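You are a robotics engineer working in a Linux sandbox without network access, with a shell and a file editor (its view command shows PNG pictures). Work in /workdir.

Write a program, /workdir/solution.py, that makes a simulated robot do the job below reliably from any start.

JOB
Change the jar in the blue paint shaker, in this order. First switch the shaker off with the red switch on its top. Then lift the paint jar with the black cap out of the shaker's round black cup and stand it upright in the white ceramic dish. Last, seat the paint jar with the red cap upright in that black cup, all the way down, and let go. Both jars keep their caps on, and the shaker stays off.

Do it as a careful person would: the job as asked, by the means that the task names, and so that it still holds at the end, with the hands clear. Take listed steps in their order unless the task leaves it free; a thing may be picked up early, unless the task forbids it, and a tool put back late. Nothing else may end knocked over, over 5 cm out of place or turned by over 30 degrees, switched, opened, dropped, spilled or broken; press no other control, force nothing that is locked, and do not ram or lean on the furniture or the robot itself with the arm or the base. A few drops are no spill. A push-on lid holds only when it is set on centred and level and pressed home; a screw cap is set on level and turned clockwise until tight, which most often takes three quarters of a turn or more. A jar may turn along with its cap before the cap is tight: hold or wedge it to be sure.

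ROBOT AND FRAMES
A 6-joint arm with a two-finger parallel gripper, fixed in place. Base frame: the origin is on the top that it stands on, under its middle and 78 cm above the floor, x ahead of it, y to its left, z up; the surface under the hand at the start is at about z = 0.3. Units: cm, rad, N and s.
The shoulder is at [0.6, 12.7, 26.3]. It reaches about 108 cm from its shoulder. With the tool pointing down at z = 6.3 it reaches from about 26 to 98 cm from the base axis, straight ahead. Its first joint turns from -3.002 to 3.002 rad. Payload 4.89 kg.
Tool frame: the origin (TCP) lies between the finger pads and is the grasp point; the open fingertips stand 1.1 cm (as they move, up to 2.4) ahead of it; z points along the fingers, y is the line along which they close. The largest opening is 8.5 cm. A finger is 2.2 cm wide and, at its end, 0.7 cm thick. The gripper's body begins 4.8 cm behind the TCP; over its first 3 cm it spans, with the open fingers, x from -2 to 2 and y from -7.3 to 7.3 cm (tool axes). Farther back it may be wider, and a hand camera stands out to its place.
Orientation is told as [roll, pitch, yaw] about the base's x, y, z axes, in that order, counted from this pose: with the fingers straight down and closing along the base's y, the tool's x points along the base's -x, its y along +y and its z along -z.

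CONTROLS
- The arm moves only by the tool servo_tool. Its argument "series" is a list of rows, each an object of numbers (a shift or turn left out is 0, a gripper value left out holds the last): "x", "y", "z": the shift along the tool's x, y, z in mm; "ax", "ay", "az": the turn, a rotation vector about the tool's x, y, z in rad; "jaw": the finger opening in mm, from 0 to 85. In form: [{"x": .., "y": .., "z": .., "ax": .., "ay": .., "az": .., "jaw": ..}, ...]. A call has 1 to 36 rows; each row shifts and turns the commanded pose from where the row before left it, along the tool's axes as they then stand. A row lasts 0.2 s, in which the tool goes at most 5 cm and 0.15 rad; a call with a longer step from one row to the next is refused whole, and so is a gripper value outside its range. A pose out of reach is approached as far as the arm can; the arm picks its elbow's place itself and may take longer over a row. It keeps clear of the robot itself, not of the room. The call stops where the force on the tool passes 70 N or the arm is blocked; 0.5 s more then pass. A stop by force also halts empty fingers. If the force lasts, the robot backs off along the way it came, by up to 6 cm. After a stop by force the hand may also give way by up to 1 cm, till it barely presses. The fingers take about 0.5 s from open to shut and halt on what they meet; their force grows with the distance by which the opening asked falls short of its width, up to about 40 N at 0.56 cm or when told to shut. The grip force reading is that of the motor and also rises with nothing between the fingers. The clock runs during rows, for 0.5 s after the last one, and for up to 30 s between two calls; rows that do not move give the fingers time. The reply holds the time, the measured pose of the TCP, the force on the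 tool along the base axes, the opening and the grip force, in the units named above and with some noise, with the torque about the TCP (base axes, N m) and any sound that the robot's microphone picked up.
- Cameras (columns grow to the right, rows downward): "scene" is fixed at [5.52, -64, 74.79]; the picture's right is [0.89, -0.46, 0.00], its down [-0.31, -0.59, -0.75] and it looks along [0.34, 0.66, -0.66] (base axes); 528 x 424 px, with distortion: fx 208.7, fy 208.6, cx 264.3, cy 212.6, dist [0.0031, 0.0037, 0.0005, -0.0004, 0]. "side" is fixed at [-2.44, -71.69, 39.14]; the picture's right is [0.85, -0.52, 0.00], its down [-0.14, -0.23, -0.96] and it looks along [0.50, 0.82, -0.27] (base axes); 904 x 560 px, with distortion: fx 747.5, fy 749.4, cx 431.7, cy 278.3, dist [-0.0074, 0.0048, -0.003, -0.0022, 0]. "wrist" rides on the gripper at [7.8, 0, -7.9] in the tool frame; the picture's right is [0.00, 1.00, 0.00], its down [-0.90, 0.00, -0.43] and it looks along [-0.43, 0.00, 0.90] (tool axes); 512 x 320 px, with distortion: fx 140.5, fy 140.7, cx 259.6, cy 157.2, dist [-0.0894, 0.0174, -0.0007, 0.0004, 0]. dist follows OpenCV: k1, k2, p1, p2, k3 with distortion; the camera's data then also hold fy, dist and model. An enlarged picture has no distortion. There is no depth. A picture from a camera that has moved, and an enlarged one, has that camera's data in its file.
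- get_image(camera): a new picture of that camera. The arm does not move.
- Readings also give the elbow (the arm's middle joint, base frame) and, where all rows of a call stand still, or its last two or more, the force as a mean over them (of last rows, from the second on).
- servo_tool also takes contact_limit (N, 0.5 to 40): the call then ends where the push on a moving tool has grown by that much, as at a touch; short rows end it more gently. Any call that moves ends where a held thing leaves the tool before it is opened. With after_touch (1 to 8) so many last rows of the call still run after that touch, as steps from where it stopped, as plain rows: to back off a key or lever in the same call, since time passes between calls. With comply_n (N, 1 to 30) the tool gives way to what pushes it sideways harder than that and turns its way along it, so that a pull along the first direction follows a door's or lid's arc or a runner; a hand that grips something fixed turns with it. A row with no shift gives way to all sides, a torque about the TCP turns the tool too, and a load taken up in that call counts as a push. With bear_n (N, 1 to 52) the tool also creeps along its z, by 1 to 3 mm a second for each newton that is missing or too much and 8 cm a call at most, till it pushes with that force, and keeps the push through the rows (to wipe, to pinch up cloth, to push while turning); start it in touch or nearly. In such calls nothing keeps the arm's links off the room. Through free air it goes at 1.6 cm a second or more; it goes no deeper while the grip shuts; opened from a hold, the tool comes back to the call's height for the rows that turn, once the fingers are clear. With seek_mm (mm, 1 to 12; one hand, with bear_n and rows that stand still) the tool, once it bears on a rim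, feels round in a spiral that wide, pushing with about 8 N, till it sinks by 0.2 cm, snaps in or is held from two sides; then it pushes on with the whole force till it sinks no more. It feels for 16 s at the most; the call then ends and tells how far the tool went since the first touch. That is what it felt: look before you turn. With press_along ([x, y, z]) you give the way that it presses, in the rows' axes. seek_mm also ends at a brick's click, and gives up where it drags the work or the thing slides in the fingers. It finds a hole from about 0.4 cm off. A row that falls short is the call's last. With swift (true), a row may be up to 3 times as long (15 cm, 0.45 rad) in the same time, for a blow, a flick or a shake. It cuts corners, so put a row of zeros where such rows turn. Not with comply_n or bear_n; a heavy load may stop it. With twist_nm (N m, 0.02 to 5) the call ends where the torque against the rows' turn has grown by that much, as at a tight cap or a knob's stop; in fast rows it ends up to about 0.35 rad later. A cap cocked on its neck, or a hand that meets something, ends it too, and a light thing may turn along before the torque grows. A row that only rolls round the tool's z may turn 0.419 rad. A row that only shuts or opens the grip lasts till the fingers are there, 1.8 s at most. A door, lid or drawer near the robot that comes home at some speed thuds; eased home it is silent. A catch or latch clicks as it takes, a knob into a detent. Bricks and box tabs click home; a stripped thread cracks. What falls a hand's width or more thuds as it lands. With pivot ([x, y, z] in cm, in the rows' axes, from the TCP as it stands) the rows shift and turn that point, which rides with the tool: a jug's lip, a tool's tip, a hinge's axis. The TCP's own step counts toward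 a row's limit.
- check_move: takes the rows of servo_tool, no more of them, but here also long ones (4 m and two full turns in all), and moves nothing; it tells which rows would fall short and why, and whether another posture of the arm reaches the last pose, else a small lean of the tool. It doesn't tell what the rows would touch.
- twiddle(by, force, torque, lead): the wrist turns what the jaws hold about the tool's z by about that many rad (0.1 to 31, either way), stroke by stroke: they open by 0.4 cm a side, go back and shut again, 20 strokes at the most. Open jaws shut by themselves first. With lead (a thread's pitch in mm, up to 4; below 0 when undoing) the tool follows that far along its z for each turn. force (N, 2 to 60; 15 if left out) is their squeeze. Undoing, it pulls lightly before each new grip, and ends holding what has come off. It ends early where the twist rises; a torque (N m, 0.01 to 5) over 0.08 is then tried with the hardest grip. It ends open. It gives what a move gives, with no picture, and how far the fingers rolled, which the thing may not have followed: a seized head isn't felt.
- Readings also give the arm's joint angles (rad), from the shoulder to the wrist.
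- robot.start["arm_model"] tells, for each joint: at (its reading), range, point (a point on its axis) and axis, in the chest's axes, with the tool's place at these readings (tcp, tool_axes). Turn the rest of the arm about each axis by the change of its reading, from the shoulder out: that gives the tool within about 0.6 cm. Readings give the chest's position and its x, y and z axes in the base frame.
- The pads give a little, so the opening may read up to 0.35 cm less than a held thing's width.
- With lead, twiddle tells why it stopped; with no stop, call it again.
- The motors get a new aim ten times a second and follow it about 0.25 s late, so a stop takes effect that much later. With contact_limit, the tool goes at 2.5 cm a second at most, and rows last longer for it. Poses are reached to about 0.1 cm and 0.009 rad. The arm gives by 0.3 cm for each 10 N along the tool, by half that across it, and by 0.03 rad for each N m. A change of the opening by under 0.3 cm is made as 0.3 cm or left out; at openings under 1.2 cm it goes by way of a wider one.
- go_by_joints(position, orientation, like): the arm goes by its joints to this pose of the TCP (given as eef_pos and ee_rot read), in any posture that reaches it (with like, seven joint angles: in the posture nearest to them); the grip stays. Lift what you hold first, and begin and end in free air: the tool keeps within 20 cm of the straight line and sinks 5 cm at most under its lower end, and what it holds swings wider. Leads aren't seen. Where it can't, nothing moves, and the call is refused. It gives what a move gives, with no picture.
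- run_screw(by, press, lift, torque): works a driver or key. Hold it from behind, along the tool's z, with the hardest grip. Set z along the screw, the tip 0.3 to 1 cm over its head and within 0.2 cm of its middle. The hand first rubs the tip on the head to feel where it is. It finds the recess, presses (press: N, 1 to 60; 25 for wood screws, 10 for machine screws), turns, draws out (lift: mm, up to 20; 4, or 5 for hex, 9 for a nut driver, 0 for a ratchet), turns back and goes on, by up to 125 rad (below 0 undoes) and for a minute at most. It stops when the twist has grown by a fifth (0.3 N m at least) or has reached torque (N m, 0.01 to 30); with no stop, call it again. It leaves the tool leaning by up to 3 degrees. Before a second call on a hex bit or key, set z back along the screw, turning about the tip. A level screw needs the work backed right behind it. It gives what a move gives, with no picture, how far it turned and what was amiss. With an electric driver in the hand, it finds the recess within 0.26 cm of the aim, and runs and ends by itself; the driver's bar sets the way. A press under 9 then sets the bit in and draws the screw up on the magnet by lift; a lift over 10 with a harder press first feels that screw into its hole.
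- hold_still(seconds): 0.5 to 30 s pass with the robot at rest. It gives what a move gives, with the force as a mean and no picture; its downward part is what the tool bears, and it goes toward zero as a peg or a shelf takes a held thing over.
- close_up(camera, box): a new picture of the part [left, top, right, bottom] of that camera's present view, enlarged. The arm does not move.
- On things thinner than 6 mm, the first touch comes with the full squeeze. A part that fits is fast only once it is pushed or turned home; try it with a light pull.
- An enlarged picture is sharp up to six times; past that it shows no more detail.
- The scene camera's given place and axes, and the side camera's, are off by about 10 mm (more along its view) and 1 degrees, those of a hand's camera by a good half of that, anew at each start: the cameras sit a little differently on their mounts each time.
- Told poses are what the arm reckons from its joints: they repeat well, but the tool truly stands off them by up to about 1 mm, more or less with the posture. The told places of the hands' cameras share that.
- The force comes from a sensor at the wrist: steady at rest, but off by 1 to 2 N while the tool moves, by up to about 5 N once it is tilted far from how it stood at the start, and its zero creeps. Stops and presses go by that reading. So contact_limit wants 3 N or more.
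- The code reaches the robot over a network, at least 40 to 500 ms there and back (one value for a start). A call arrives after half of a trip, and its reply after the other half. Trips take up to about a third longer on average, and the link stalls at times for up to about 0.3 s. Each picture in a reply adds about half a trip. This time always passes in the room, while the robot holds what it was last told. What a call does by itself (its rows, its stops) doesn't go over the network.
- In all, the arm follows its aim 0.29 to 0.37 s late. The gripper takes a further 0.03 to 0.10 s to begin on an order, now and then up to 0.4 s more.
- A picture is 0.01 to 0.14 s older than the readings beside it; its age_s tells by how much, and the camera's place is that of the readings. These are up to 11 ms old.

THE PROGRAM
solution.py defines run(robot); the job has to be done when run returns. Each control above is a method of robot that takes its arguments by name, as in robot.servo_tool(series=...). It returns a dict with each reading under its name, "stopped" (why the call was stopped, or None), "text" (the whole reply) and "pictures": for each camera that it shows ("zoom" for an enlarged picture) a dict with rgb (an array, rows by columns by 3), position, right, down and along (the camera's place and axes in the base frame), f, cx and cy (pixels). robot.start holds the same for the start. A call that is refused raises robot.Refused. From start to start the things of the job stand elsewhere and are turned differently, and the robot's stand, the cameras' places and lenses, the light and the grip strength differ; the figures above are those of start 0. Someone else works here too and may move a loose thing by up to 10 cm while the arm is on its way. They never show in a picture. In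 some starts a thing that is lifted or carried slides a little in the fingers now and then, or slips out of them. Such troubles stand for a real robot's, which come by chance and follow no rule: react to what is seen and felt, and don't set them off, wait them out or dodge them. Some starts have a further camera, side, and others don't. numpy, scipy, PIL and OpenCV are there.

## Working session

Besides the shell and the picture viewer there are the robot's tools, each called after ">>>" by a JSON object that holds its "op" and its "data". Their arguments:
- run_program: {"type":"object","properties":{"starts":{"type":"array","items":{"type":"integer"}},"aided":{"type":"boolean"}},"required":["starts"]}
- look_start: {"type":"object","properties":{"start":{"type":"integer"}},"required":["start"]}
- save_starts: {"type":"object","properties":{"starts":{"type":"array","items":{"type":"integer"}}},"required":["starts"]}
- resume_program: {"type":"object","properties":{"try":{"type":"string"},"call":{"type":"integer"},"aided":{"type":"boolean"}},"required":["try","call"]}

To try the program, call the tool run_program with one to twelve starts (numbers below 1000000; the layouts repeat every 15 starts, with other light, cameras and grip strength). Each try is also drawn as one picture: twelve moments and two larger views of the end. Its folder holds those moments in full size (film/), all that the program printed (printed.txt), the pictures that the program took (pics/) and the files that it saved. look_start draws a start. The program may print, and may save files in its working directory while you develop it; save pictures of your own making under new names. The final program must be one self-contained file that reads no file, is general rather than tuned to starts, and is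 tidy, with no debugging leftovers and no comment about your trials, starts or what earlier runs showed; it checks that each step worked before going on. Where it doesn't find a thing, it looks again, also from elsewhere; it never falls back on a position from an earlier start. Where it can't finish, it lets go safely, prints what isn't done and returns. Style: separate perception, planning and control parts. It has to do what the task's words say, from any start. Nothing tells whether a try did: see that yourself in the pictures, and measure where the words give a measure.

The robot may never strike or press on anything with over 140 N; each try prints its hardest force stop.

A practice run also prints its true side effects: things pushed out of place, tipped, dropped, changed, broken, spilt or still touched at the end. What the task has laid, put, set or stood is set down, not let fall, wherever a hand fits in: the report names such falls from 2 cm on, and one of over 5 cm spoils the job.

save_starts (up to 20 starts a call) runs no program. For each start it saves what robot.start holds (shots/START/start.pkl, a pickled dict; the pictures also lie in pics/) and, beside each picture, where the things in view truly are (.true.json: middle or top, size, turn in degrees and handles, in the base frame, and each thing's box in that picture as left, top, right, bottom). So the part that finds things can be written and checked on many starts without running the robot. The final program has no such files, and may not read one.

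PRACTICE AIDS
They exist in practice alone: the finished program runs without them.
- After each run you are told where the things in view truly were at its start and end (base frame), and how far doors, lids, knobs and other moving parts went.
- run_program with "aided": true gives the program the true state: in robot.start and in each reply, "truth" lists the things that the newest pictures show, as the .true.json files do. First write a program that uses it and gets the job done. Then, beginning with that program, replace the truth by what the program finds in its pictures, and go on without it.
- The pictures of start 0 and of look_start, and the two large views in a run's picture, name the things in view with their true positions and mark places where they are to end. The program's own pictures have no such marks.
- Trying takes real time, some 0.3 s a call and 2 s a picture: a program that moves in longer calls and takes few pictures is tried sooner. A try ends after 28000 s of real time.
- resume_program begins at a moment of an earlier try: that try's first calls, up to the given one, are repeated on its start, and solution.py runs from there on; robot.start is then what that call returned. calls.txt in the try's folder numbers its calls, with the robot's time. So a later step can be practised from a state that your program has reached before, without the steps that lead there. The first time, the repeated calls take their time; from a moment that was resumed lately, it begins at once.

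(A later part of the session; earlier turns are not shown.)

View /workdir/v/a.png

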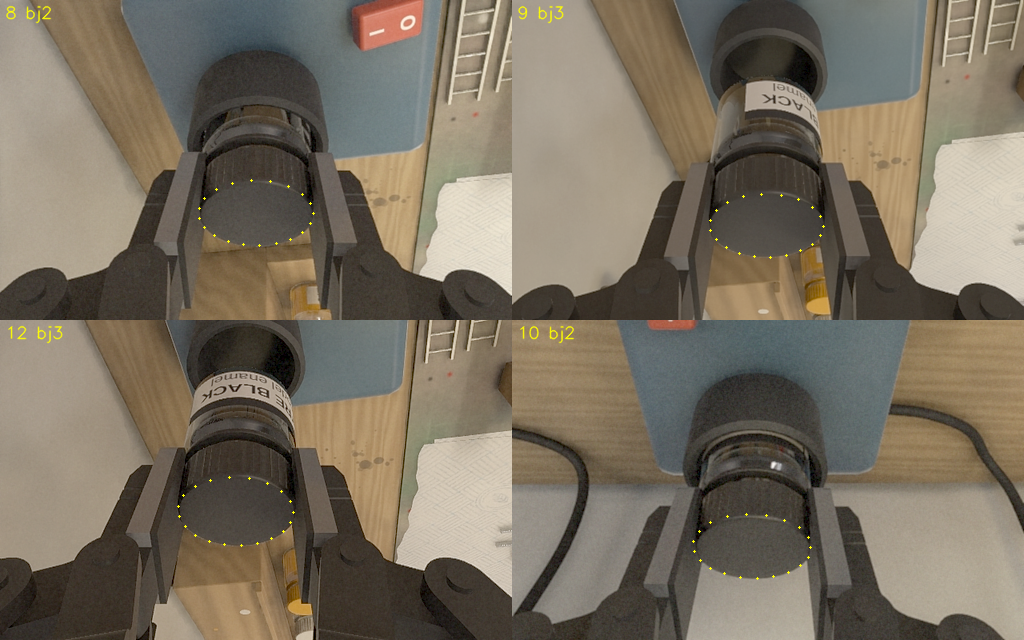

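>>> {"op": "run_program", "data": {"starts": [15,16,17,18,19,20,21,22,23,24,25,26], "aided": true}}

```text
start 15: the program ran to its end; ended at 145 s after 96 calls; force stops 0; side effects: none; picture: runs/011_start15/film.png
truly, at the start (base frame, cm): paint shaker switch middle [74.0, 17.9, 5.1], turned to 14.0 degrees (shut -14.0, open 14.0); black paint jar middle [75.4, 23.1, 7.8], turned -150.0 degrees; thinner dish middle [36.6, -21.7, 1.3], turned -142.0 degrees; red paint jar middle [53.7, -15.6, 2.5], turned -45.0 degrees; shaker well top [75.4, 23.2, 5.6], turned -148.0 degrees; wax tin middle [59.0, -30.1, 0.8], turned -45.0 degrees; red paint jar cap middle [53.7, -15.6, 4.5], turned -45.0 degrees; mixing cup middle [73.5, -28.3, 2.1], turned -45.0 degrees; cement brush middle [71.1, -43.6, 0.3], turned -47.0 degrees; wide paint brush middle [73.7, -41.1, 0.4], turned -41.0 degrees; fine paint brush middle [75.9, -38.8, 0.3], turned -44.0 degrees; mixing cup middle [80.3, -31.5, 2.1], turned -45.0 degrees; dusting brush middle [70.1, -47.9, 0.5], turned -44.0 degrees; rinsing jar middle [75.0, -12.7, 4.3], turned -45.0 degrees; rear left wheel middle [41.2, -4.7, 2.5], turned to -0.0 degrees (shut 0.0, open 360.0); rear right wheel middle [46.0, 0.3, 2.5], turned to -0.0 degrees (shut 0.0, open 360.0)
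truly, at the end (base frame, cm): paint shaker switch middle [74.1, 17.9, 5.1], turned to -14.0 degrees (shut -14.0, open 14.0); black paint jar middle [36.2, -21.6, 2.6], turned -144.0 degrees; thinner dish middle [36.6, -21.7, 1.3], turned -142.0 degrees; red paint jar middle [76.0, 23.3, 7.8], turned 91.0 degrees; shaker well top [76.0, 23.4, 5.6], turned 10.0 degrees; red paint jar cap middle [76.0, 23.3, 9.8], turned 91.0 degrees; shaker cup middle [76.0, 23.4, 6.1], turned to 89695.0 degrees (shut 0.0, open 360.0); paint shaker middle [74.6, 22.2, 2.4], turned -45.0 degrees; bench lamp plug middle [90.0, 22.1, 15.0], turned -45.0 degrees; paint shaker plug middle [73.1, 39.1, 15.0], turned -45.0 degrees; paint shaker cord middle [72.2, 35.9, 3.7]; bench lamp cord middle [89.6, 18.9, 3.6]; model ladder middle [70.2, 14.4, 0.5], turned -44.0 degrees; boom middle [65.7, 10.7, 4.9], turned to 0.0 degrees (shut 0.0, open 45.0); boom extension middle [62.6, 13.8, 5.0], slid to 0.0 (shut 0.0, open 15.0); model ladder middle [69.0, 12.4, 0.5], turned -43.0 degrees
truly, parts that move: paint shaker switch turns from -14 (shut) to 14 (open) degrees: 14 at the start, -14 to 14 on the way, -14 at the end; rear left wheel turns from 0 (shut) to 360 (open) degrees: -0 at the start, -0 to -0 on the way, -0 at the end; rear right wheel turns from 0 (shut) to 360 (open) degrees: -0 at the start, -0 to -0 on the way, -0 at the end; shaker cup turns from 0 (shut) to 360 (open) degrees: 78773.4 at the start, 78773.4 to 89695 on the way, 89695 at the end; boom turns from 0 (shut) to 45 (open) degrees: 0 at the start, 0 to 0 on the way, 0 at the end; boom extension slides from 0 (shut) to 150 (open) mm: 0 at the start, 0 to 0 on the way, 0 at the end; front left wheel turns from 0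 (shut) to 360 (open) degrees: -0 at the start, -0 to -0 on the way, -0 at the end
Done.

start 16: the program ran to its end; ended at 128 s after 94 calls; force stops 0; side effects: none; picture: runs/011_start16/film.png
truly, at the start (base frame, cm): paint shaker switch middle [74.0, 17.9, 5.1], turned to 14.0 degrees (shut -14.0, open 14.0); black paint jar middle [75.8, 23.1, 7.8], turned -64.0 degrees; thinner dish middle [29.6, -26.4, 1.2], turned 102.0 degrees; red paint jar middle [53.7, -15.5, 2.5], turned -45.0 degrees; shaker well top [75.8, 23.1, 5.6], turned -62.0 degrees; boom middle [65.7, 10.7, 4.9], turned to 0.0 degrees (shut 0.0, open 45.0); boom extension middle [62.6, 13.8, 5.0], slid to 0.0 (shut 0.0, open 15.0); black paint jar cap middle [75.8, 23.1, 9.8], turned -64.0 degrees; boom turntable middle [73.2, 3.2, 3.0], turned -45.0 degrees; wooden block middle [58.7, 17.7, 2.3], turned -45.0 degrees; shaker cup middle [75.8, 23.1, 6.1], turned to 11502.8 degrees (shut 0.0, open 360.0); bench lamp plug middle [90.0, 22.2, 15.0], turned -45.0 degrees; pin drill middle [59.7, 4.8, 0.7], turned -45.0 degrees; model ladder middle [69.0, 12.5, 0.5], turned -43.0 degrees; wooden stand middle [73.2, 3.2, 1.4], turned -45.0 degrees; model ladder middle [70.2, 14.4, 0.5], turned -44.0 degrees
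truly, at the end (base frame, cm): paint shaker switch middle [74.0, 17.9, 5.1], turned to -14.0 degrees (shut -14.0, open 14.0); black paint jar middle [29.1, -26.1, 2.6], turned 95.0 degrees; thinner dish middle [29.6, -26.4, 1.2], turned 102.0 degrees; red paint jar middle [75.7, 23.0, 7.8], turned 102.0 degrees; shaker well top [75.6, 23.1, 5.6], turned -98.0 degrees; red paint jar cap middle [75.7, 23.0, 9.8], turned 102.0 degrees; shaker cup middle [75.6, 23.1, 6.1], turned to 89947.1 degrees (shut 0.0, open 360.0); paint shaker middle [74.5, 22.2, 2.4], turned -45.0 degrees; bench lamp plug middle [90.0, 22.2, 15.0], turned -45.0 degrees; paint shaker plug middle [73.0, 39.1, 15.0], turned -45.0 degrees; model ladder middle [70.2, 14.4, 0.5], turned -44.0 degrees; paint shaker cord middle [72.2, 35.9, 3.7]; bench lamp cord middle [89.6, 18.9, 3.6]; boom middle [65.7, 10.7, 4.9], turned to 0.0 degrees (shut 0.0, open 45.0); boom extension middle [62.6, 13.8, 5.0], slid to 0.0 (shut 0.0, open 15.0); model ladder middle [69.0, 12.5, 0.5], turned -43.0 degrees
truly, parts that move: paint shaker switch turns from -14 (shut) to 14 (open) degrees: 14 at the start, -14 to 14 on the way, -14 at the end; boom turns from 0 (shut) to 45 (open) degrees: 0 at the start, 0 to 0 on the way, 0 at the end; boom extension slides from 0 (shut) to 150 (open) mm: 0 at the start, 0 to 0 on the way, 0 at the end; shaker cup turns from 0 (shut) to 360 (open) degrees: 11502.8 at the start, 11502.8 to 89947.1 on the way, 89947.1 at the end; rear left wheel turns from 0 (shut) to 360 (open) degrees: -0 at the start, -0 to -0 on the way, -0 at the end; front left wheel turns from 0 (shut) to 360 (open) degrees: -0 at the start, -0 to -0 on the way, -0 at the end
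Done.

start 17: the program ran to its end; ended at 169 s after 132 calls; force stops 0; side effects: none; picture: runs/011_start17/film.png
truly, at the start (base frame, cm): paint shaker switch middle [40.3, -65.0, 5.1], turned to 14.0 degrees (shut -14.0, open 14.0); black paint jar middle [42.7, -70.1, 7.8], turned -161.0 degrees; thinner dish middle [54.0, 3.5, 1.2], turned -119.0 degrees; red paint jar middle [31.0, -27.0, 2.5], turned 180.0 degrees; shaker well top [42.7, -70.1, 5.6], turned -159.0 degrees; styrene strip middle [4.9, -70.6, 23.2], turned 179.0 degrees; top left parts cabinet drawer middle [3.1, -71.7, 24.8], slid to 0.0 (shut 0.0, open 12.5); styrene strip middle [1.3, -70.6, 23.2], turned -178.0 degrees; stirring stick middle [19.2, -57.5, 6.8], turned -176.0 degrees; styrene strip middle [4.9, -70.6, 15.9], turned 179.0 degrees; stirring stick middle [18.0, -57.7, 6.6], turned 180.0 degrees; stirring stick middle [16.8, -57.5, 6.8], turned 176.0 degrees; second left parts cabinet drawer middle [3.1, -71.7, 17.5], slid to 0.0 (shut 0.0, open 12.5); bench lamp plug middle [32.0, -79.3, 15.0], turned 180.0 degrees; styrene strip middle [1.3, -70.6, 15.9], turned -178.0 degrees; top second parts cabinet drawer middle [-6.6, -71.7, 24.8], slid to 0.0 (shut 0.0, open 12.5)
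truly, at the end (base frame, cm): paint shaker switch middle [40.3, -65.0, 5.1], turned to -14.0 degrees (shut -14.0, open 14.0); black paint jar middle [53.6, 3.4, 2.6], turned 51.0 degrees; thinner dish middle [54.0, 3.5, 1.2], turned -119.0 degrees; red paint jar middle [43.3, -70.1, 7.8], turned -165.0 degrees; shaker well top [43.3, -70.1, 5.6], turned -16.0 degrees; red paint jar cap middle [43.3, -70.1, 9.8], turned -165.0 degrees; shaker cup middle [43.3, -70.1, 6.1], turned to 161804.0 degrees (shut 0.0, open 360.0); paint shaker middle [43.0, -68.4, 2.4], turned -180.0 degrees; bench lamp plug middle [32.0, -79.3, 15.0], turned 180.0 degrees; paint shaker plug middle [56.0, -79.3, 15.0], turned 180.0 degrees; paint shaker cord middle [54.3, -76.4, 3.7]; model ladder middle [40.5, -59.8, 0.5], turned -179.0 degrees; bench lamp cord middle [30.0, -76.7, 3.6]; boom middle [41.1, -54.0, 4.9], turned to 0.0 degrees (shut 0.0, open 45.0); boom extension middle [45.5, -54.0, 5.0], slid to 0.0 (shut 0.0, open 15.0); model ladder middle [40.0, -57.6, 0.5], turned -178.0 degrees
truly, parts that move: paint shaker switch turns from -14 (shut) to 14 (open) degrees: 14 at the start, -14 to 14 on the way, -14 at the end; top left parts cabinet drawer slides from 0 (shut) to 125 (open) mm: 0 at the start, 0 to 0 on the way, 0 at the end; second left parts cabinet drawer slides from 0 (shut) to 125 (open) mm: 0 at the start, 0 to 0 on the way, 0 at the end; top second parts cabinet drawer slides from 0 (shut) to 125 (open) mm: 0 at the start, 0 to 0 on the way, 0 at the end; rear left wheel turns from 0 (shut) to 360 (open) degrees: -0 at the start, -0 to -0 on the way, -0 at the end; rear right wheel turns from 0 (shut) to 360 (open) degrees: -0 at the start, -0 to -0 on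 the way, -0 at the end; front left wheel turns from 0 (shut) to 360 (open) degrees: -0 at the start, -0 to -0 on the way, -0 at the end; front right wheel turns from 0 (shut) to 360 (open) degrees: -0 at the start, -0 to -0 on the way, -0 at the end
Done.

start 18: the program ran to its end; ended at 124 s after 95 calls; force stops 0; side effects: none; picture: runs/011_start18/film.png
truly, at the start (base frame, cm): paint shaker switch middle [74.0, 17.9, 5.1], turned to 14.0 degrees (shut -14.0, open 14.0); black paint jar middle [76.0, 23.5, 7.8], turned 11.0 degrees; thinner dish middle [47.3, -36.5, 1.2], turned 153.0 degrees; red paint jar middle [53.7, -15.5, 2.5], turned -45.0 degrees; shaker well top [75.9, 23.4, 5.6], turned 14.0 degrees; red paint jar cap middle [53.7, -15.5, 4.5], turned -45.0 degrees; rear left wheel middle [41.2, -4.7, 2.5], turned to -0.0 degrees (shut 0.0, open 360.0); cocktail stick middle [54.7, -2.2, 0.4], turned -45.0 degrees; wax tin middle [59.1, -30.0, 0.8], turned -45.0 degrees; model fire truck middle [34.6, 6.4, 4.4], turned -44.0 degrees; pin drill middle [59.7, 4.8, 0.7], turned -45.0 degrees; rinsing jar middle [75.0, -12.7, 4.3], turned -45.0 degrees; boom middle [65.7, 10.7, 4.9], turned to 0.0 degrees (shut 0.0, open 45.0); model fire axe middle [48.9, 12.0, 0.4], turned -45.0 degrees; model fire axe middle [49.9, 11.9, 0.4], turned -45.0 degrees; boom rest middle [27.2, 13.6, 7.5], turned -44.0 degrees
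truly, at the end (base frame, cm): paint shaker switch middle [74.0, 17.9, 5.1], turned to -14.0 degrees (shut -14.0, open 14.0); black paint jar middle [47.1, -36.4, 2.6], turned 128.0 degrees; thinner dish middle [47.3, -36.5, 1.2], turned 153.0 degrees; red paint jar middle [75.9, 23.1, 7.8], turned 102.0 degrees; shaker well top [75.8, 23.1, 5.6], turned -63.0 degrees; red paint jar cap middle [75.9, 23.1, 9.8], turned 102.0 degrees; shaker cup middle [75.8, 23.1, 6.1], turned to 81341.6 degrees (shut 0.0, open 360.0); paint shaker middle [74.5, 22.2, 2.4], turned -45.0 degrees; bench lamp plug middle [90.0, 22.2, 15.0], turned -45.0 degrees; paint shaker plug middle [73.0, 39.1, 15.0], turned -45.0 degrees; model ladder middle [70.2, 14.4, 0.5], turned -44.0 degrees; bench lamp cord middle [89.6, 18.9, 3.6]; paint shaker cord middle [72.2, 35.9, 3.7]; boom middle [65.7, 10.7, 4.9], turned to 0.0 degrees (shut 0.0, open 45.0); boom extension middle [62.6, 13.8, 5.0], slid to 0.0 (shut 0.0, open 15.0); model ladder middle [69.0, 12.5, 0.5], turned -43.0 degrees
truly, parts that move: paint shaker switch turns from -14 (shut) to 14 (open) degrees: 14 at the start, -14 to 14 on the way, -14 at the end; rear left wheel turns from 0 (shut) to 360 (open) degrees: -0 at the start, -0 to -0 on the way, -0 at the end; boom turns from 0 (shut) to 45 (open) degrees: 0 at the start, 0 to 0 on the way, 0 at the end; shaker cup turns from 0 (shut) to 360 (open) degrees: 71555.4 at the start, 71555.4 to 81341.6 on the way, 81341.6 at the end; boom extension slides from 0 (shut) to 150 (open) mm: 0 at the start, 0 to 0 on the way, 0 at the end
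Done.

start 19: the program ran to its end; ended at 144 s after 95 calls; force stops 0; side effects: none; picture: runs/011_start19/film.png
truly, at the start (base frame, cm): paint shaker switch middle [74.0, 17.9, 5.1], turned to 14.0 degrees (shut -14.0, open 14.0); black paint jar middle [75.6, 23.0, 7.8], turned -114.0 degrees; thinner dish middle [43.0, -31.0, 1.2], turned 99.0 degrees; red paint jar middle [53.7, -15.6, 2.5], turned -45.0 degrees; shaker well top [75.5, 23.1, 5.6], turned -112.0 degrees; red paint jar cap middle [53.7, -15.6, 4.5], turned -45.0 degrees; wax tin middle [59.0, -30.1, 0.8], turned -45.0 degrees; rear left wheel middle [41.2, -4.7, 2.5], turned to -0.0 degrees (shut 0.0, open 360.0); mixing cup middle [73.5, -28.3, 2.1], turned -45.0 degrees; cement brush middle [71.1, -43.6, 0.3], turned -47.0 degrees; wide paint brush middle [73.7, -41.1, 0.4], turned -41.0 degrees; fine paint brush middle [75.9, -38.8, 0.3], turned -44.0 degrees; dusting brush middle [70.1, -47.9, 0.5], turned -44.0 degrees; cocktail stick middle [54.7, -2.2, 0.4], turned -45.0 degrees; rinsing jar middle [75.0, -12.7, 4.3], turned -45.0 degrees; mixing cup middle [80.3, -31.5, 2.1], turned -45.0 degrees
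truly, at the end (base frame, cm): paint shaker switch middle [74.0, 17.9, 5.1], turned to -14.0 degrees (shut -14.0, open 14.0); black paint jar middle [42.6, -30.6, 2.6], turned 58.0 degrees; thinner dish middle [43.0, -31.0, 1.2], turned 99.0 degrees; red paint jar middle [75.5, 23.1, 7.8], turned 92.0 degrees; shaker well top [75.5, 23.1, 5.6], turned -135.0 degrees; red paint jar cap middle [75.5, 23.1, 9.8], turned 92.0 degrees; shaker cup middle [75.5, 23.1, 6.1], turned to 90630.4 degrees (shut 0.0, open 360.0); paint shaker middle [74.5, 22.2, 2.4], turned -45.0 degrees; bench lamp plug middle [90.0, 22.1, 15.0], turned -45.0 degrees; paint shaker plug middle [73.1, 39.1, 15.0], turned -45.0 degrees; model ladder middle [70.2, 14.4, 0.5], turned -44.0 degrees; paint shaker cord middle [72.2, 35.9, 3.7]; bench lamp cord middle [89.6, 18.9, 3.6]; boom middle [65.7, 10.7, 4.9], turned to 0.0 degrees (shut 0.0, open 45.0); boom extension middle [62.6, 13.8, 5.0], slid to 0.0 (shut 0.0, open 15.0); model ladder middle [69.0, 12.4, 0.5], turned -43.0 degrees
truly, parts that move: paint shaker switch turns from -14 (shut) to 14 (open) degrees: 14 at the start, -14 to 14 on the way, -14 at the end; rear left wheel turns from 0 (shut) to 360 (open) degrees: -0 at the start, -0 to -0 on the way, -0 at the end; shaker cup turns from 0 (shut) to 360 (open) degrees: 78971.4 at the start, 78971.4 to 90630.4 on the way, 90630.4 at the end; boom turns from 0 (shut) to 45 (open) degrees: 0 at the start, 0 to 0 on the way, 0 at the end; boom extension slides from 0 (shut) to 150 (open) mm: 0 at the start, 0 to 0 on the way, 0 at the end
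Done.

start 20: the program ran to its end; ended at 149 s after 97 calls; force stops 0; side effects: none; picture: runs/011_start20/film.png
truly, at the start (base frame, cm): paint shaker switch middle [74.0, 17.9, 5.1], turned to 14.0 degrees (shut -14.0, open 14.0); black paint jar middle [75.4, 23.2, 7.8], turned -151.0 degrees; thinner dish middle [36.6, -44.0, 1.2], turned -97.0 degrees; red paint jar middle [53.7, -15.6, 2.5], turned -45.0 degrees; shaker well top [75.4, 23.2, 5.6], turned -149.0 degrees; red paint jar cap middle [53.7, -15.6, 4.5], turned -45.0 degrees; rear left wheel middle [41.2, -4.7, 2.5], turned to -0.0 degrees (shut 0.0, open 360.0); wax tin middle [59.0, -30.1, 0.8], turned -45.0 degrees; rear right wheel middle [46.0, 0.3, 2.5], turned to -0.0 degrees (shut 0.0, open 360.0)
truly, at the end (base frame, cm): paint shaker switch middle [74.2, 17.7, 5.1], turned to -14.0 degrees (shut -14.0, open 14.0); black paint jar middle [36.5, -43.8, 2.6], turned 142.0 degrees; thinner dish middle [36.6, -44.0, 1.2], turned -97.0 degrees; red paint jar middle [76.1, 23.0, 7.8], turned 92.0 degrees; shaker well top [76.1, 22.9, 5.6], turned -38.0 degrees; red paint jar cap middle [76.1, 23.0, 9.8], turned 92.0 degrees; shaker cup middle [76.1, 22.9, 6.1], turned to 83887.2 degrees (shut 0.0, open 360.0); paint shaker middle [74.7, 22.0, 2.4], turned -46.0 degrees; bench lamp plug middle [90.0, 22.1, 15.0], turned -45.0 degrees; paint shaker plug middle [73.1, 39.1, 15.0], turned -45.0 degrees; paint shaker cord middle [72.3, 35.7, 3.7]; model ladder middle [70.2, 14.4, 0.5], turned -44.0 degrees; bench lamp cord middle [89.6, 18.9, 3.6]; boom middle [65.7, 10.7, 4.9], turned to 0.0 degrees (shut 0.0, open 45.0); boom extension middle [62.6, 13.8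, 5.0], slid to 0.0 (shut 0.0, open 15.0); model ladder middle [69.0, 12.4, 0.5], turned -43.0 degrees
truly, parts that move: paint shaker switch turns from -14 (shut) to 14 (open) degrees: 14 at the start, -14 to 14 on the way, -14 at the end; rear left wheel turns from 0 (shut) to 360 (open) degrees: -0 at the start, -0 to -0 on the way, -0 at the end; rear right wheel turns from 0 (shut) to 360 (open) degrees: -0 at the start, -0 to -0 on the way, -0 at the end; shaker cup turns from 0 (shut) to 360 (open) degrees: 73841.4 at the start, 73841.4 to 83906.3 on the way, 83887.2 at the end; boom turns from 0 (shut) to 45 (open) degrees: 0 at the start, 0 to 0 on the way, 0 at the end; boom extension slides from 0 (shut) to 150 (open) mm: 0 at the start, 0 to 0 on the way, 0 at the end
Done.

start 21: the program ran to its end; ended at 116 s after 72 calls; force stops 0; side effects: paint black/cap is still touched; picture: runs/011_start21/film.png
truly, at the start (base frame, cm): paint shaker switch middle [74.0, 17.9, 5.1], turned to 14.0 degrees (shut -14.0, open 14.0); black paint jar middle [75.3, 23.4, 7.8], turned 176.0 degrees; thinner dish middle [23.0, -28.9, 1.2], turned 52.0 degrees; red paint jar middle [53.7, -15.5, 2.5], turned -45.0 degrees; shaker well top [75.4, 23.4, 5.6], turned 178.0 degrees; rear left wheel middle [41.2, -4.7, 2.5], turned to -0.0 degrees (shut 0.0, open 360.0); red paint jar cap middle [53.7, -15.5, 4.5], turned -45.0 degrees; model fire truck middle [34.6, 6.4, 4.4], turned -44.0 degrees; boom rest middle [27.2, 13.6, 7.5], turned -44.0 degrees; pin drill middle [59.7, 4.8, 0.7], turned -45.0 degrees; model fire axe middle [52.1, 11.8, 0.4], turned -45.0 degrees; boom extension middle [62.6, 13.8, 5.0], slid to 0.0 (shut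 0.0, open 15.0); model fire axe middle [53.0, 11.6, 0.4], turned -45.0 degrees; boom middle [65.7, 10.7, 4.9], turned to 0.0 degrees (shut 0.0, open 45.0); wooden block middle [58.7, 17.7, 2.3], turned -45.0 degrees
truly, at the end (base frame, cm): paint shaker switch middle [74.0, 17.9, 5.1], turned to -14.0 degrees (shut -14.0, open 14.0); black paint jar middle [22.9, -28.7, 11.7], turned 168.0 degrees; thinner dish middle [23.0, -28.9, 1.2], turned 52.0 degrees; red paint jar middle [53.7, -15.5, 2.5], turned -45.0 degrees; shaker well top [75.9, 23.2, 5.6], turned -27.0 degrees; black paint jar cap middle [22.9, -28.7, 13.6], turned 168.0 degrees; rear left wheel middle [41.2, -4.7, 2.5], turned to -0.0 degrees (shut 0.0, open 360.0); red paint jar cap middle [53.7, -15.5, 4.5], turned -45.0 degrees; wax tin middle [59.1, -30.0, 0.8], turned -45.0 degrees; model fire truck middle [34.6, 6.4, 4.4], turned -44.0 degrees; boom rest middle [27.2, 13.6, 7.5], turned -44.0 degrees; front left wheel middle [20.6, 14.1, 2.5], turned to -0.0 degrees (shut 0.0, open 360.0)
truly, parts that move: paint shaker switch turns from -14 (shut) to 14 (open) degrees: 14 at the start, -14 to 14 on the way, -14 at the end; rear left wheel turns from 0 (shut) to 360 (open) degrees: -0 at the start, -0 to -0 on the way, -0 at the end; boom extension slides from 0 (shut) to 150 (open) mm: 0 at the start, 0 to 0 on the way, 0 at the end; boom turns from 0 (shut) to 45 (open) degrees: 0 at the start, 0 to 0 on the way, 0 at the end; shaker cup turns from 0 (shut) to 360 (open) degrees: 96125.4 at the start, 96125.4 to 108378 on the way, 108378 at the end; front left wheel turns from 0 (shut) to 360 (open) degrees: -0 at the start, -0 to -0 on the way, -0 at the end
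stand the black jar in the dish: the arm did not get to its aim
stand the black jar in the dish: the arm did not get to its aim
stand the black jar in the dish: the arm did not get to its aim
Not done: stand the black jar in the dish

start 22: the program ran to its end; ended at 131 s after 84 calls; force stops 0; side effects: paint black/cap is still touched; picture: runs/011_start22/film.png
truly, at the start (base frame, cm): paint shaker switch middle [70.5, 21.4, 5.1], turned to 14.0 degrees (shut -14.0, open 14.0); black paint jar middle [71.8, 26.8, 7.8], turned -166.0 degrees; thinner dish middle [20.2, -27.8, 1.2], turned 127.0 degrees; red paint jar middle [50.2, -12.0, 2.5], turned -45.0 degrees; shaker well top [71.8, 26.8, 5.6], turned -164.0 degrees; white paint jar cap middle [49.6, 49.1, 5.6], turned -39.0 degrees; yellow paint jar cap middle [54.2, 44.5, 5.6], turned -32.0 degrees; cement jar cap middle [49.9, 58.4, 11.3], turned -54.0 degrees; chrome bumper middle [39.3, 31.6, 1.7], turned 48.0 degrees; paper towel middle [38.6, 32.5, 0.4], its own corners [[22.3, 35.4, 0.4], [40.3, 15.3, 0.4], [55.4, 29.1, 0.4], [36.2, 50.0, 0.3]], 100% lying open; paper towel middle [38.0, 30.4, 0.3], its own corners [[21.2, 32.0, 0.3], [40.8, 13.8, 0.7], [55.1, 28.3, 0.3], [35.0, 47.1, 0.3]], 100% lying open; white paint jar middle [49.6, 49.1, 3.6], turned -39.0 degrees; yellow paint jar middle [54.2, 44.5, 3.6], turned -32.0 degrees; cement jar middle [49.9, 58.4, 8.9], turned -54.0 degrees; thinner bottle cap middle [42.1, 66.2, 15.3], turned -37.0 degrees; headlight bezel middle [42.7, 24.6, 0.6], turned -30.0 degrees
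truly, at the end (base frame, cm): paint shaker switch middle [70.5, 21.4, 5.1], turned to -14.0 degrees (shut -14.0, open 14.0); black paint jar middle [20.0, -27.7, 11.6], turned -2.0 degrees; thinner dish middle [20.2, -27.8, 1.2], turned 127.0 degrees; red paint jar middle [50.2, -12.0, 2.5], turned -45.0 degrees; shaker well top [72.2, 27.2, 5.6], turned 81.0 degrees; black paint jar cap middle [20.0, -27.7, 13.6], turned -2.0 degrees; rear left wheel middle [37.7, -1.2, 2.5], turned to -0.0 degrees (shut 0.0, open 360.0); red paint jar cap middle [50.2, -12.0, 4.5], turned -45.0 degrees; wax tin middle [55.5, -26.5, 0.8], turned -45.0 degrees; model fire truck middle [31.0, 9.9, 4.4], turned -44.0 degrees
truly, parts that move: paint shaker switch turns from -14 (shut) to 14 (open) degrees: 14 at the start, -14 to 14 on the way, -14 at the end; rear left wheel turns from 0 (shut) to 360 (open) degrees: -0 at the start, -0 to -0 on the way, -0 at the end; shaker cup turns from 0 (shut) to 360 (open) degrees: 94271.4 at the start, 94271.4 to 105246 on the way, 105246 at the end; boom turns from 0 (shut) to 45 (open) degrees: 0 at the start, 0 to 0 on the way, 0 at the end; boom extension slides from 0 (shut) to 150 (open) mm: 0 at the start, 0 to 0 on the way, 0 at the end
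stand the black jar in the dish: the arm did not get to its aim
stand the black jar in the dish: the arm did not get to its aim
stand the black jar in the dish: the arm did not get to its aim
Not done: stand the black jar in the dish

start 23: the program ran to its end; ended at 142 s after 97 calls; force stops 0; side effects: none; picture: runs/011_start23/film.png
truly, at the start (base frame, cm): paint shaker switch middle [74.0, 17.9, 5.1], turned to 14.0 degrees (shut -14.0, open 14.0); black paint jar middle [75.3, 23.3, 7.8], turned 176.0 degrees; thinner dish middle [30.1, -33.4, 1.2], turned 98.0 degrees; red paint jar middle [53.7, -15.6, 2.5], turned -45.0 degrees; shaker well top [75.4, 23.3, 5.6], turned 178.0 degrees; magnifier head middle [13.0, 29.7, 47.4], turned to -0.0 degrees (shut -15.0, open 60.0); chrome bumper middle [42.8, 28.1, 1.7], turned 48.0 degrees; paper towel middle [42.2, 28.9, 0.4], its own corners [[25.8, 31.9, 0.4], [43.8, 11.7, 0.4], [58.9, 25.6, 0.4], [39.8, 46.5, 0.3]], 100% lying open; white paint jar cap middle [53.1, 45.6, 5.6], turned -39.0 degrees; paper towel middle [41.5, 26.8, 0.3], its own corners [[24.7, 28.4, 0.3], [44.3, 10.3, 0.7], [58.7, 24.8, 0.3], [38.6, 43.5, 0.3]], 100% lying open; cement jar cap middle [53.5, 54.9, 11.3], turned -54.0 degrees; yellow paint jar cap middle [57.8, 40.9, 5.6], turned -32.0 degrees; truck cab middle [21.8, 18.7, 6.1], turned -44.0 degrees; boom rest middle [27.2, 13.6, 7.5], turned -44.0 degrees; white paint jar middle [53.1, 45.6, 3.6], turned -39.0 degrees; thinner bottle cap middle [45.7, 62.6, 15.3], turned -37.0 degrees
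truly, at the end (base frame, cm): paint shaker switch middle [74.0, 17.9, 5.1], turned to -14.0 degrees (shut -14.0, open 14.0); black paint jar middle [30.0, -33.3, 2.6], turned -64.0 degrees; thinner dish middle [30.1, -33.4, 1.2], turned 98.0 degrees; red paint jar middle [75.7, 23.6, 7.8], turned 102.0 degrees; shaker well top [75.5, 23.6, 5.6], turned 119.0 degrees; red paint jar cap middle [75.7, 23.6, 9.8], turned 102.0 degrees; shaker cup middle [75.5, 23.6, 6.1], turned to 93044.3 degrees (shut 0.0, open 360.0); paint shaker middle [74.5, 22.2, 2.4], turned -45.0 degrees; bench lamp plug middle [90.0, 22.1, 15.0], turned -45.0 degrees; paint shaker plug middle [73.1, 39.1, 15.0], turned -45.0 degrees; paint shaker cord middle [72.2, 35.9, 3.7]; model ladder middle [70.2, 14.4, 0.5], turned -44.0 degrees; bench lamp cord middle [89.6, 18.9, 3.6]; boom middle [65.7, 10.7, 4.9], turned to 0.0 degrees (shut 0.0, open 45.0); boom extension middle [62.6, 13.8, 5.0], slid to 0.0 (shut 0.0, open 15.0); model ladder middle [69.0, 12.4, 0.5], turned -43.0 degrees
truly, parts that move: paint shaker switch turns from -14 (shut) to 14 (open) degrees: 14 at the start, -14 to 14 on the way, -14 at the end; magnifier head turns from -15 (shut) to 60 (open) degrees: -0 at the start, -0 to -0 on the way, -0 at the end; rear left wheel turns from 0 (shut) to 360 (open) degrees: -0 at the start, -0 to -0 on the way, -0 at the end; shaker cup turns from 0 (shut) to 360 (open) degrees: 83075.4 at the start, 83075.4 to 93046.2 on the way, 93044.3 at the end; boom turns from 0 (shut) to 45 (open) degrees: 0 at the start, 0 to 0 on the way, 0 at the end; boom extension slides from 0 (shut) to 150 (open) mm: 0 at the start, 0 to 0 on the way, 0 at the end
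Done.

start 24: the program ran to its end; ended at 168 s after 103 calls; force stops 0; side effects: none; picture: runs/011_start24/film.png
truly, at the start (base frame, cm): paint shaker switch middle [74.0, 17.9, 5.1], turned to 14.0 degrees (shut -14.0, open 14.0); black paint jar middle [75.8, 23.1, 7.8], turned -77.0 degrees; thinner dish middle [38.3, -44.3, 1.2], turned 115.0 degrees; red paint jar middle [53.7, -15.5, 2.5], turned -45.0 degrees; shaker well top [75.7, 23.1, 5.6], turned -75.0 degrees; red paint jar cap middle [53.7, -15.5, 4.5], turned -45.0 degrees; rear left wheel middle [41.2, -4.7, 2.5], turned to -0.0 degrees (shut 0.0, open 360.0); rear right wheel middle [46.0, 0.3, 2.5], turned to -0.0 degrees (shut 0.0, open 360.0); pin drill middle [59.7, 4.8, 0.7], turned -45.0 degrees; wax tin middle [59.1, -30.0, 0.8], turned -45.0 degrees; rinsing jar middle [75.0, -12.7, 4.3], turned -45.0 degrees; boom middle [65.7, 10.7, 4.9], turned to 0.0 degrees (shut 0.0, open 45.0); model fire truck middle [34.6, 6.4, 4.4], turned -44.0 degrees; boom extension middle [62.6, 13.8, 5.0], slid to 0.0 (shut 0.0, open 15.0); model fire axe middle [49.9, 11.9, 0.4], turned -45.0 degrees; model fire axe middle [53.0, 11.6, 0.4], turned -45.0 degrees
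truly, at the end (base frame, cm): paint shaker switch middle [73.8, 17.5, 5.1], turned to -14.0 degrees (shut -14.0, open 14.0); black paint jar middle [38.1, -44.1, 2.6], turned -126.0 degrees; thinner dish middle [38.3, -44.3, 1.2], turned 115.0 degrees; red paint jar middle [75.8, 22.8, 7.8], turned 81.0 degrees; shaker well top [75.8, 22.8, 5.6], turned -21.0 degrees; red paint jar cap middle [75.8, 22.8, 9.8], turned 81.0 degrees; shaker cup middle [75.8, 22.8, 6.1], turned to 92904.7 degrees (shut 0.0, open 360.0); paint shaker middle [74.3, 21.8, 2.4], turned -45.0 degrees; bench lamp plug middle [90.0, 22.2, 15.0], turned -45.0 degrees; paint shaker plug middle [73.0, 39.1, 15.0], turned -45.0 degrees; model ladder middle [70.2, 14.4, 0.5], turned -44.0 degrees; paint shaker cord middle [72.1, 35.6, 3.7]; bench lamp cord middle [89.6, 18.9, 3.6]; boom middle [65.7, 10.7, 4.9], turned to 0.0 degrees (shut 0.0, open 45.0); boom extension middle [62.6, 13.8, 5.0], slid to 0.0 (shut 0.0, open 15.0); model ladder middle [69.0, 12.5, 0.5], turned -43.0 degrees
truly, parts that move: paint shaker switch turns from -14 (shut) to 14 (open) degrees: 14 at the start, -14 to 14 on the way, -14 at the end; rear left wheel turns from 0 (shut) to 360 (open) degrees: -0 at the start, -0 to -0 on the way, -0 at the end; rear right wheel turns from 0 (shut) to 360 (open) degrees: -0 at the start, -0 to -0 on the way, -0 at the end; boom turns from 0 (shut) to 45 (open) degrees: 0 at the start, 0 to 0 on the way, 0 at the end; boom extension slides from 0 (shut) to 150 (open) mm: 0 at the start, 0 to 0 on the way, 0 at the end; shaker cup turns from 0 (shut) to 360 (open) degrees: 81671.4 at the start, 81671.4 to 92971.3 on the way, 92904.7 at the end
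Done.

start 25: the program ran to its end; ended at 172 s after 127 calls; force stops 0; side effects: none; picture: runs/011_start25/film.png
truly, at the start (base frame, cm): paint shaker switch middle [40.3, -65.0, 5.1], turned to 14.0 degrees (shut -14.0, open 14.0); black paint jar middle [42.9, -70.3, 7.8], turned -124.0 degrees; thinner dish middle [48.9, 1.9, 1.2], turned 20.0 degrees; red paint jar middle [31.0, -27.0, 2.5], turned 180.0 degrees; shaker well top [42.8, -70.3, 5.6], turned -121.0 degrees; boom middle [41.1, -54.0, 4.9], turned to 0.0 degrees (shut 0.0, open 45.0); red paint jar cap middle [31.0, -27.0, 4.5], turned 180.0 degrees; boom extension middle [45.5, -54.0, 5.0], slid to 0.0 (shut 0.0, open 15.0); pin drill middle [41.2, -45.7, 0.7], turned 180.0 degrees; boom turntable middle [30.5, -54.0, 3.0], turned 180.0 degrees; wooden stand middle [30.5, -54.0, 1.4], turned -180.0 degrees; rear left wheel middle [47.5, -25.8, 2.5], turned to -0.0 degrees (shut 0.0, open 360.0); rinsing jar middle [18.0, -44.0, 4.3], turned -180.0 degrees; stirring stick middle [19.2, -57.5, 6.8], turned -176.0 degrees; wooden block middle [51.0, -54.0, 2.3], turned 180.0 degrees; stirring stick middle [18.0, -57.7, 6.6], turned 180.0 degrees
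truly, at the end (base frame, cm): paint shaker switch middle [40.3, -64.9, 5.1], turned to -14.0 degrees (shut -14.0, open 14.0); black paint jar middle [48.5, 1.8, 2.6], turned 84.0 degrees; thinner dish middle [48.9, 1.9, 1.2], turned 20.0 degrees; red paint jar middle [43.3, -69.9, 7.8], turned -165.0 degrees; shaker well top [43.3, -69.9, 5.6], turned 21.0 degrees; red paint jar cap middle [43.3, -69.9, 9.8], turned -165.0 degrees; shaker cup middle [43.3, -69.9, 6.1], turned to 165441.0 degrees (shut 0.0, open 360.0); paint shaker middle [43.0, -68.4, 2.4], turned -180.0 degrees; bench lamp plug middle [32.0, -79.3, 15.0], turned 180.0 degrees; paint shaker plug middle [56.0, -79.3, 15.0], turned 180.0 degrees; paint shaker cord middle [54.3, -76.4, 3.7]; model ladder middle [40.5, -59.8, 0.5], turned -179.0 degrees; boom middle [41.1, -54.0, 4.9], turned to 0.0 degrees (shut 0.0, open 45.0); boom extension middle [45.5, -54.0, 5.0], slid to 0.0 (shut 0.0, open 15.0); bench lamp cord middle [30.0, -76.7, 3.6]; model ladder middle [40.0, -57.6, 0.5], turned -178.0 degrees
truly, parts that move: paint shaker switch turns from -14 (shut) to 14 (open) degrees: 14 at the start, -14 to 14 on the way, -14 at the end; boom turns from 0 (shut) to 45 (open) degrees: 0 at the start, 0 to 0 on the way, 0 at the end; boom extension slides from 0 (shut) to 150 (open) mm: 0 at the start, 0 to 0 on the way, 0 at the end; rear left wheel turns from 0 (shut) to 360 (open) degrees: -0 at the start, -0 to -0 on the way, -0 at the end; front left wheel turns from 0 (shut) to 360 (open) degrees: -0 at the start, -0 to -0 on the way, -0 at the end; rear right wheel turns from 0 (shut) to 360 (open) degrees: -0 at the start, -0 to -0 on the way, -0 at the end; shaker cup turns from 0 (shut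) to 360 (open) degrees: 155291 at the start, 155291 to 165441 on the way, 165441 at the end
Done.

start 26: the program ran to its end; ended at 167 s after 107 calls; force stops 0; side effects: none; picture: runs/011_start26/film.png
truly, at the start (base frame, cm): paint shaker switch middle [74.0, 17.9, 5.1], turned to 14.0 degrees (shut -14.0, open 14.0); black paint jar middle [75.8, 23.6, 7.8], turned 50.0 degrees; thinner dish middle [24.5, -22.9, 1.2], turned -128.0 degrees; red paint jar middle [53.7, -15.6, 2.5], turned -45.0 degrees; shaker well top [75.8, 23.6, 5.6], turned 52.0 degrees; boom rest middle [27.2, 13.6, 7.5], turned -44.0 degrees; chrome bumper middle [42.8, 28.1, 1.7], turned 48.0 degrees; paper towel middle [41.5, 26.8, 0.3], its own corners [[24.7, 28.4, 0.3], [44.3, 10.3, 0.7], [58.7, 24.8, 0.3], [38.6, 43.5, 0.3]], 100% lying open; ladder bracket middle [37.8, 20.3, 0.5], turned 174.0 degrees; headlight bezel middle [46.2, 21.1, 0.6], turned -30.0 degrees; paper towel middle [42.2, 28.9, 0.4], its own corners [[25.8, 31.9, 0.4], [43.8, 11.7, 0.4], [58.9, 25.6, 0.4], [39.8, 46.5, 0.3]], 100% lying open; ladder bracket middle [40.5, 17.8, 0.5], turned -53.0 degrees; truck cab middle [21.8, 18.7, 6.1], turned -44.0 degrees; magnifier head middle [13.0, 29.7, 47.4], turned to -0.0 degrees (shut -15.0, open 60.0); ladder bracket middle [42.3, 16.2, 0.5], turned 108.0 degrees; headlight bezel middle [48.6, 20.4, 0.6], turned -70.0 degrees
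truly, at the end (base frame, cm): paint shaker switch middle [73.9, 17.2, 5.1], turned to -14.0 degrees (shut -14.0, open 14.0); black paint jar middle [24.0, -23.0, 2.6], turned 174.0 degrees; thinner dish middle [24.5, -22.9, 1.2], turned -128.0 degrees; red paint jar middle [75.4, 22.3, 7.8], turned 83.0 degrees; shaker well top [75.4, 22.4, 5.6], turned -133.0 degrees; red paint jar cap middle [75.4, 22.3, 9.8], turned 83.0 degrees; shaker cup middle [75.4, 22.4, 6.1], turned to 98552.8 degrees (shut 0.0, open 360.0); paint shaker middle [74.5, 21.5, 2.4], turned -46.0 degrees; bench lamp plug middle [90.0, 22.1, 15.0], turned -45.0 degrees; paint shaker plug middle [73.1, 39.1, 15.0], turned -45.0 degrees; model ladder middle [70.2, 14.4, 0.5], turned -44.0 degrees; paint shaker cord middle [72.2, 35.4, 3.7]; boom middle [65.7, 10.7, 4.9], turned to 0.0 degrees (shut 0.0, open 45.0); boom extension middle [62.6, 13.8, 5.0], slid to 0.0 (shut 0.0, open 15.0); bench lamp cord middle [89.6, 18.9, 3.6]; model ladder middle [69.0, 12.4, 0.5], turned -43.0 degrees
truly, parts that move: paint shaker switch turns from -14 (shut) to 14 (open) degrees: 14 at the start, -14 to 14 on the way, -14 at the end; magnifier head turns from -15 (shut) to 60 (open) degrees: -0 at the start, -0 to -0 on the way, -0 at the end; rear left wheel turns from 0 (shut) to 360 (open) degrees: -0 at the start, -0 to -0 on the way, -0 at the end; shaker cup turns from 0 (shut) to 360 (open) degrees: 88493.4 at the start, 88493.4 to 98586.7 on the way, 98552.8 at the end; boom turns from 0 (shut) to 45 (open) degrees: 0 at the start, 0 to 0 on the way, 0 at the end; boom extension slides from 0 (shut) to 150 (open) mm: 0 at the start, 0 to 0 on the way, 0 at the end; front left wheel turns from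 0 (shut) to 360 (open) degrees: -0 at the start, -0 to -0 on the way, -0 at the end
stand the black jar in the dish: the arm did not get to its aim
Done.
```

```bash
cd /workdir; for s in 21 22 26; do echo == $s; grep -n -B9 -m1 TROUBLE runs/011_start$s/log.txt | cut -c1-170; done; grep -c . runs/011_start*/log.txt; grep -n "seek_mm\|servo 2  .*spiral" runs/011_start*/log.txt | cut -c1-200
```

```text
== 21
84-  [55] servo 2  t 91.7 [24.56, -28.34, 14.45] F [-0.5, -0.9, -0.1] op 3.2 37.6   
85-    circles V28 5 [ 24.82 -28.74   2.5 ] 22 -> [[ 23.23 -29.07   2.5 ] [ 34.07 -42.82   2.5 ]]
86-    circles V29 5 [ 23.23 -29.07   2.5 ] 9 2 -> [[ 22.98 -28.91   2.5 ]]
87-    fit_rim V29 [ 22.98 -28.91   2.5 ] 3.14 0.5 -> [ 23.08 -28.76   0.4 ]
88-    fit_dish V29 [ 23.23 -29.07   2.5 ] -> [ 23.08 -28.76   0.4 ]
89-# bring_foot black [ 23.08 -28.76   3.5 ]
90-# held_foot black
91-    fit_held_jar V30 [ 24.73 -28.58  13.89] [0.84 0.55 0.  ] -> ([ 25.08 -28.89  13.56], [-0.  0.  1.])
92-  [59] servo 15 8 t 97.2 [22.6, -28.3, 11.02] F [-1.6, -0.8, -0.5] op 3.2 37.8   
93:!! TROUBLE the arm did not get to its aim
== 22
95-# bring_foot black [ 20.03 -27.83   3.5 ]
96-# held_foot black
97-    fit_held_jar V32 [ 20.04 -27.87  14.46] [0.23 0.97 0.  ] -> ([ 20.34 -28.03  14.13], [-0.02  0.    1.  ])
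98-  [62] servo 13 8 t 93.6 [19.39, -27.64, 9.13] F [-1.0, -1.2, -0.2] op 3.24 34.0   
99-    fit_rim V33 [ 20.03 -27.83   0.4 ] 1.5 0.6 -> [ 20.06 -27.86   0.4 ]
100-# lower_onto black 0.4
101-# held_foot black
102-    fit_held_jar V34 [ 19.68 -27.71   8.57] [0.23 0.97 0.  ] -> ([ 19.96 -27.87   8.29], [-0.02  0.    1.  ])
103-  [65] servo 17 5 t 99.2 [19.4, -27.63, 8.23] F [-0.9, -0.2, 0.8] op 3.24 34.2   
104:!! TROUBLE the arm did not get to its aim
== 26
82-  [53] servo 36  t 80.9 [26.29, -23.23, 14.91] F [0.1, 0.4, -1.2] op 3.2 40.2   
83-    circles V27 5 [ 26.32 -23.07   2.5 ] 22 -> [[ 24.74 -22.98   2.5 ] [ 40.99 -24.23   2.5 ] [ 43.49  -7.15   2.5 ]]
84-    circles V28 5 [ 24.74 -22.98   2.5 ] 9 2 -> [[ 24.49 -22.82   2.5 ]]
85-    fit_rim V28 [ 24.49 -22.82   2.5 ] 3.14 0.5 -> [ 24.48 -22.81   0.4 ]
86-    fit_dish V28 [ 24.74 -22.98   2.5 ] -> [ 24.48 -22.81   0.4 ]
87-# bring_foot black [ 24.48 -22.81   3.5 ]
88-# held_foot black
89-    fit_held_jar V29 [ 26.59 -23.22  14.35] [-0.03  1.    0.  ] -> ([ 26.81 -23.15  14.03], [-0.01 -0.    1.  ])
90-  [57] servo 17 8 t 85.5 [23.87, -22.99, 11.58] F [-0.3, 0.4, -0.5] op 3.2 39.4   
91:!! TROUBLE the arm did not get to its aim
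runs/011_start15/log.txt:171
runs/011_start16/log.txt:152
runs/011_start17/log.txt:197
runs/011_start18/log.txt:155
runs/011_start19/log.txt:155
runs/011_start20/log.txt:171
runs/011_start21/log.txt:129
runs/011_start22/log.txt:150
runs/011_start23/log.txt:172
runs/011_start24/log.txt:179
runs/011_start25/log.txt:187
runs/011_start26/log.txt:197
```

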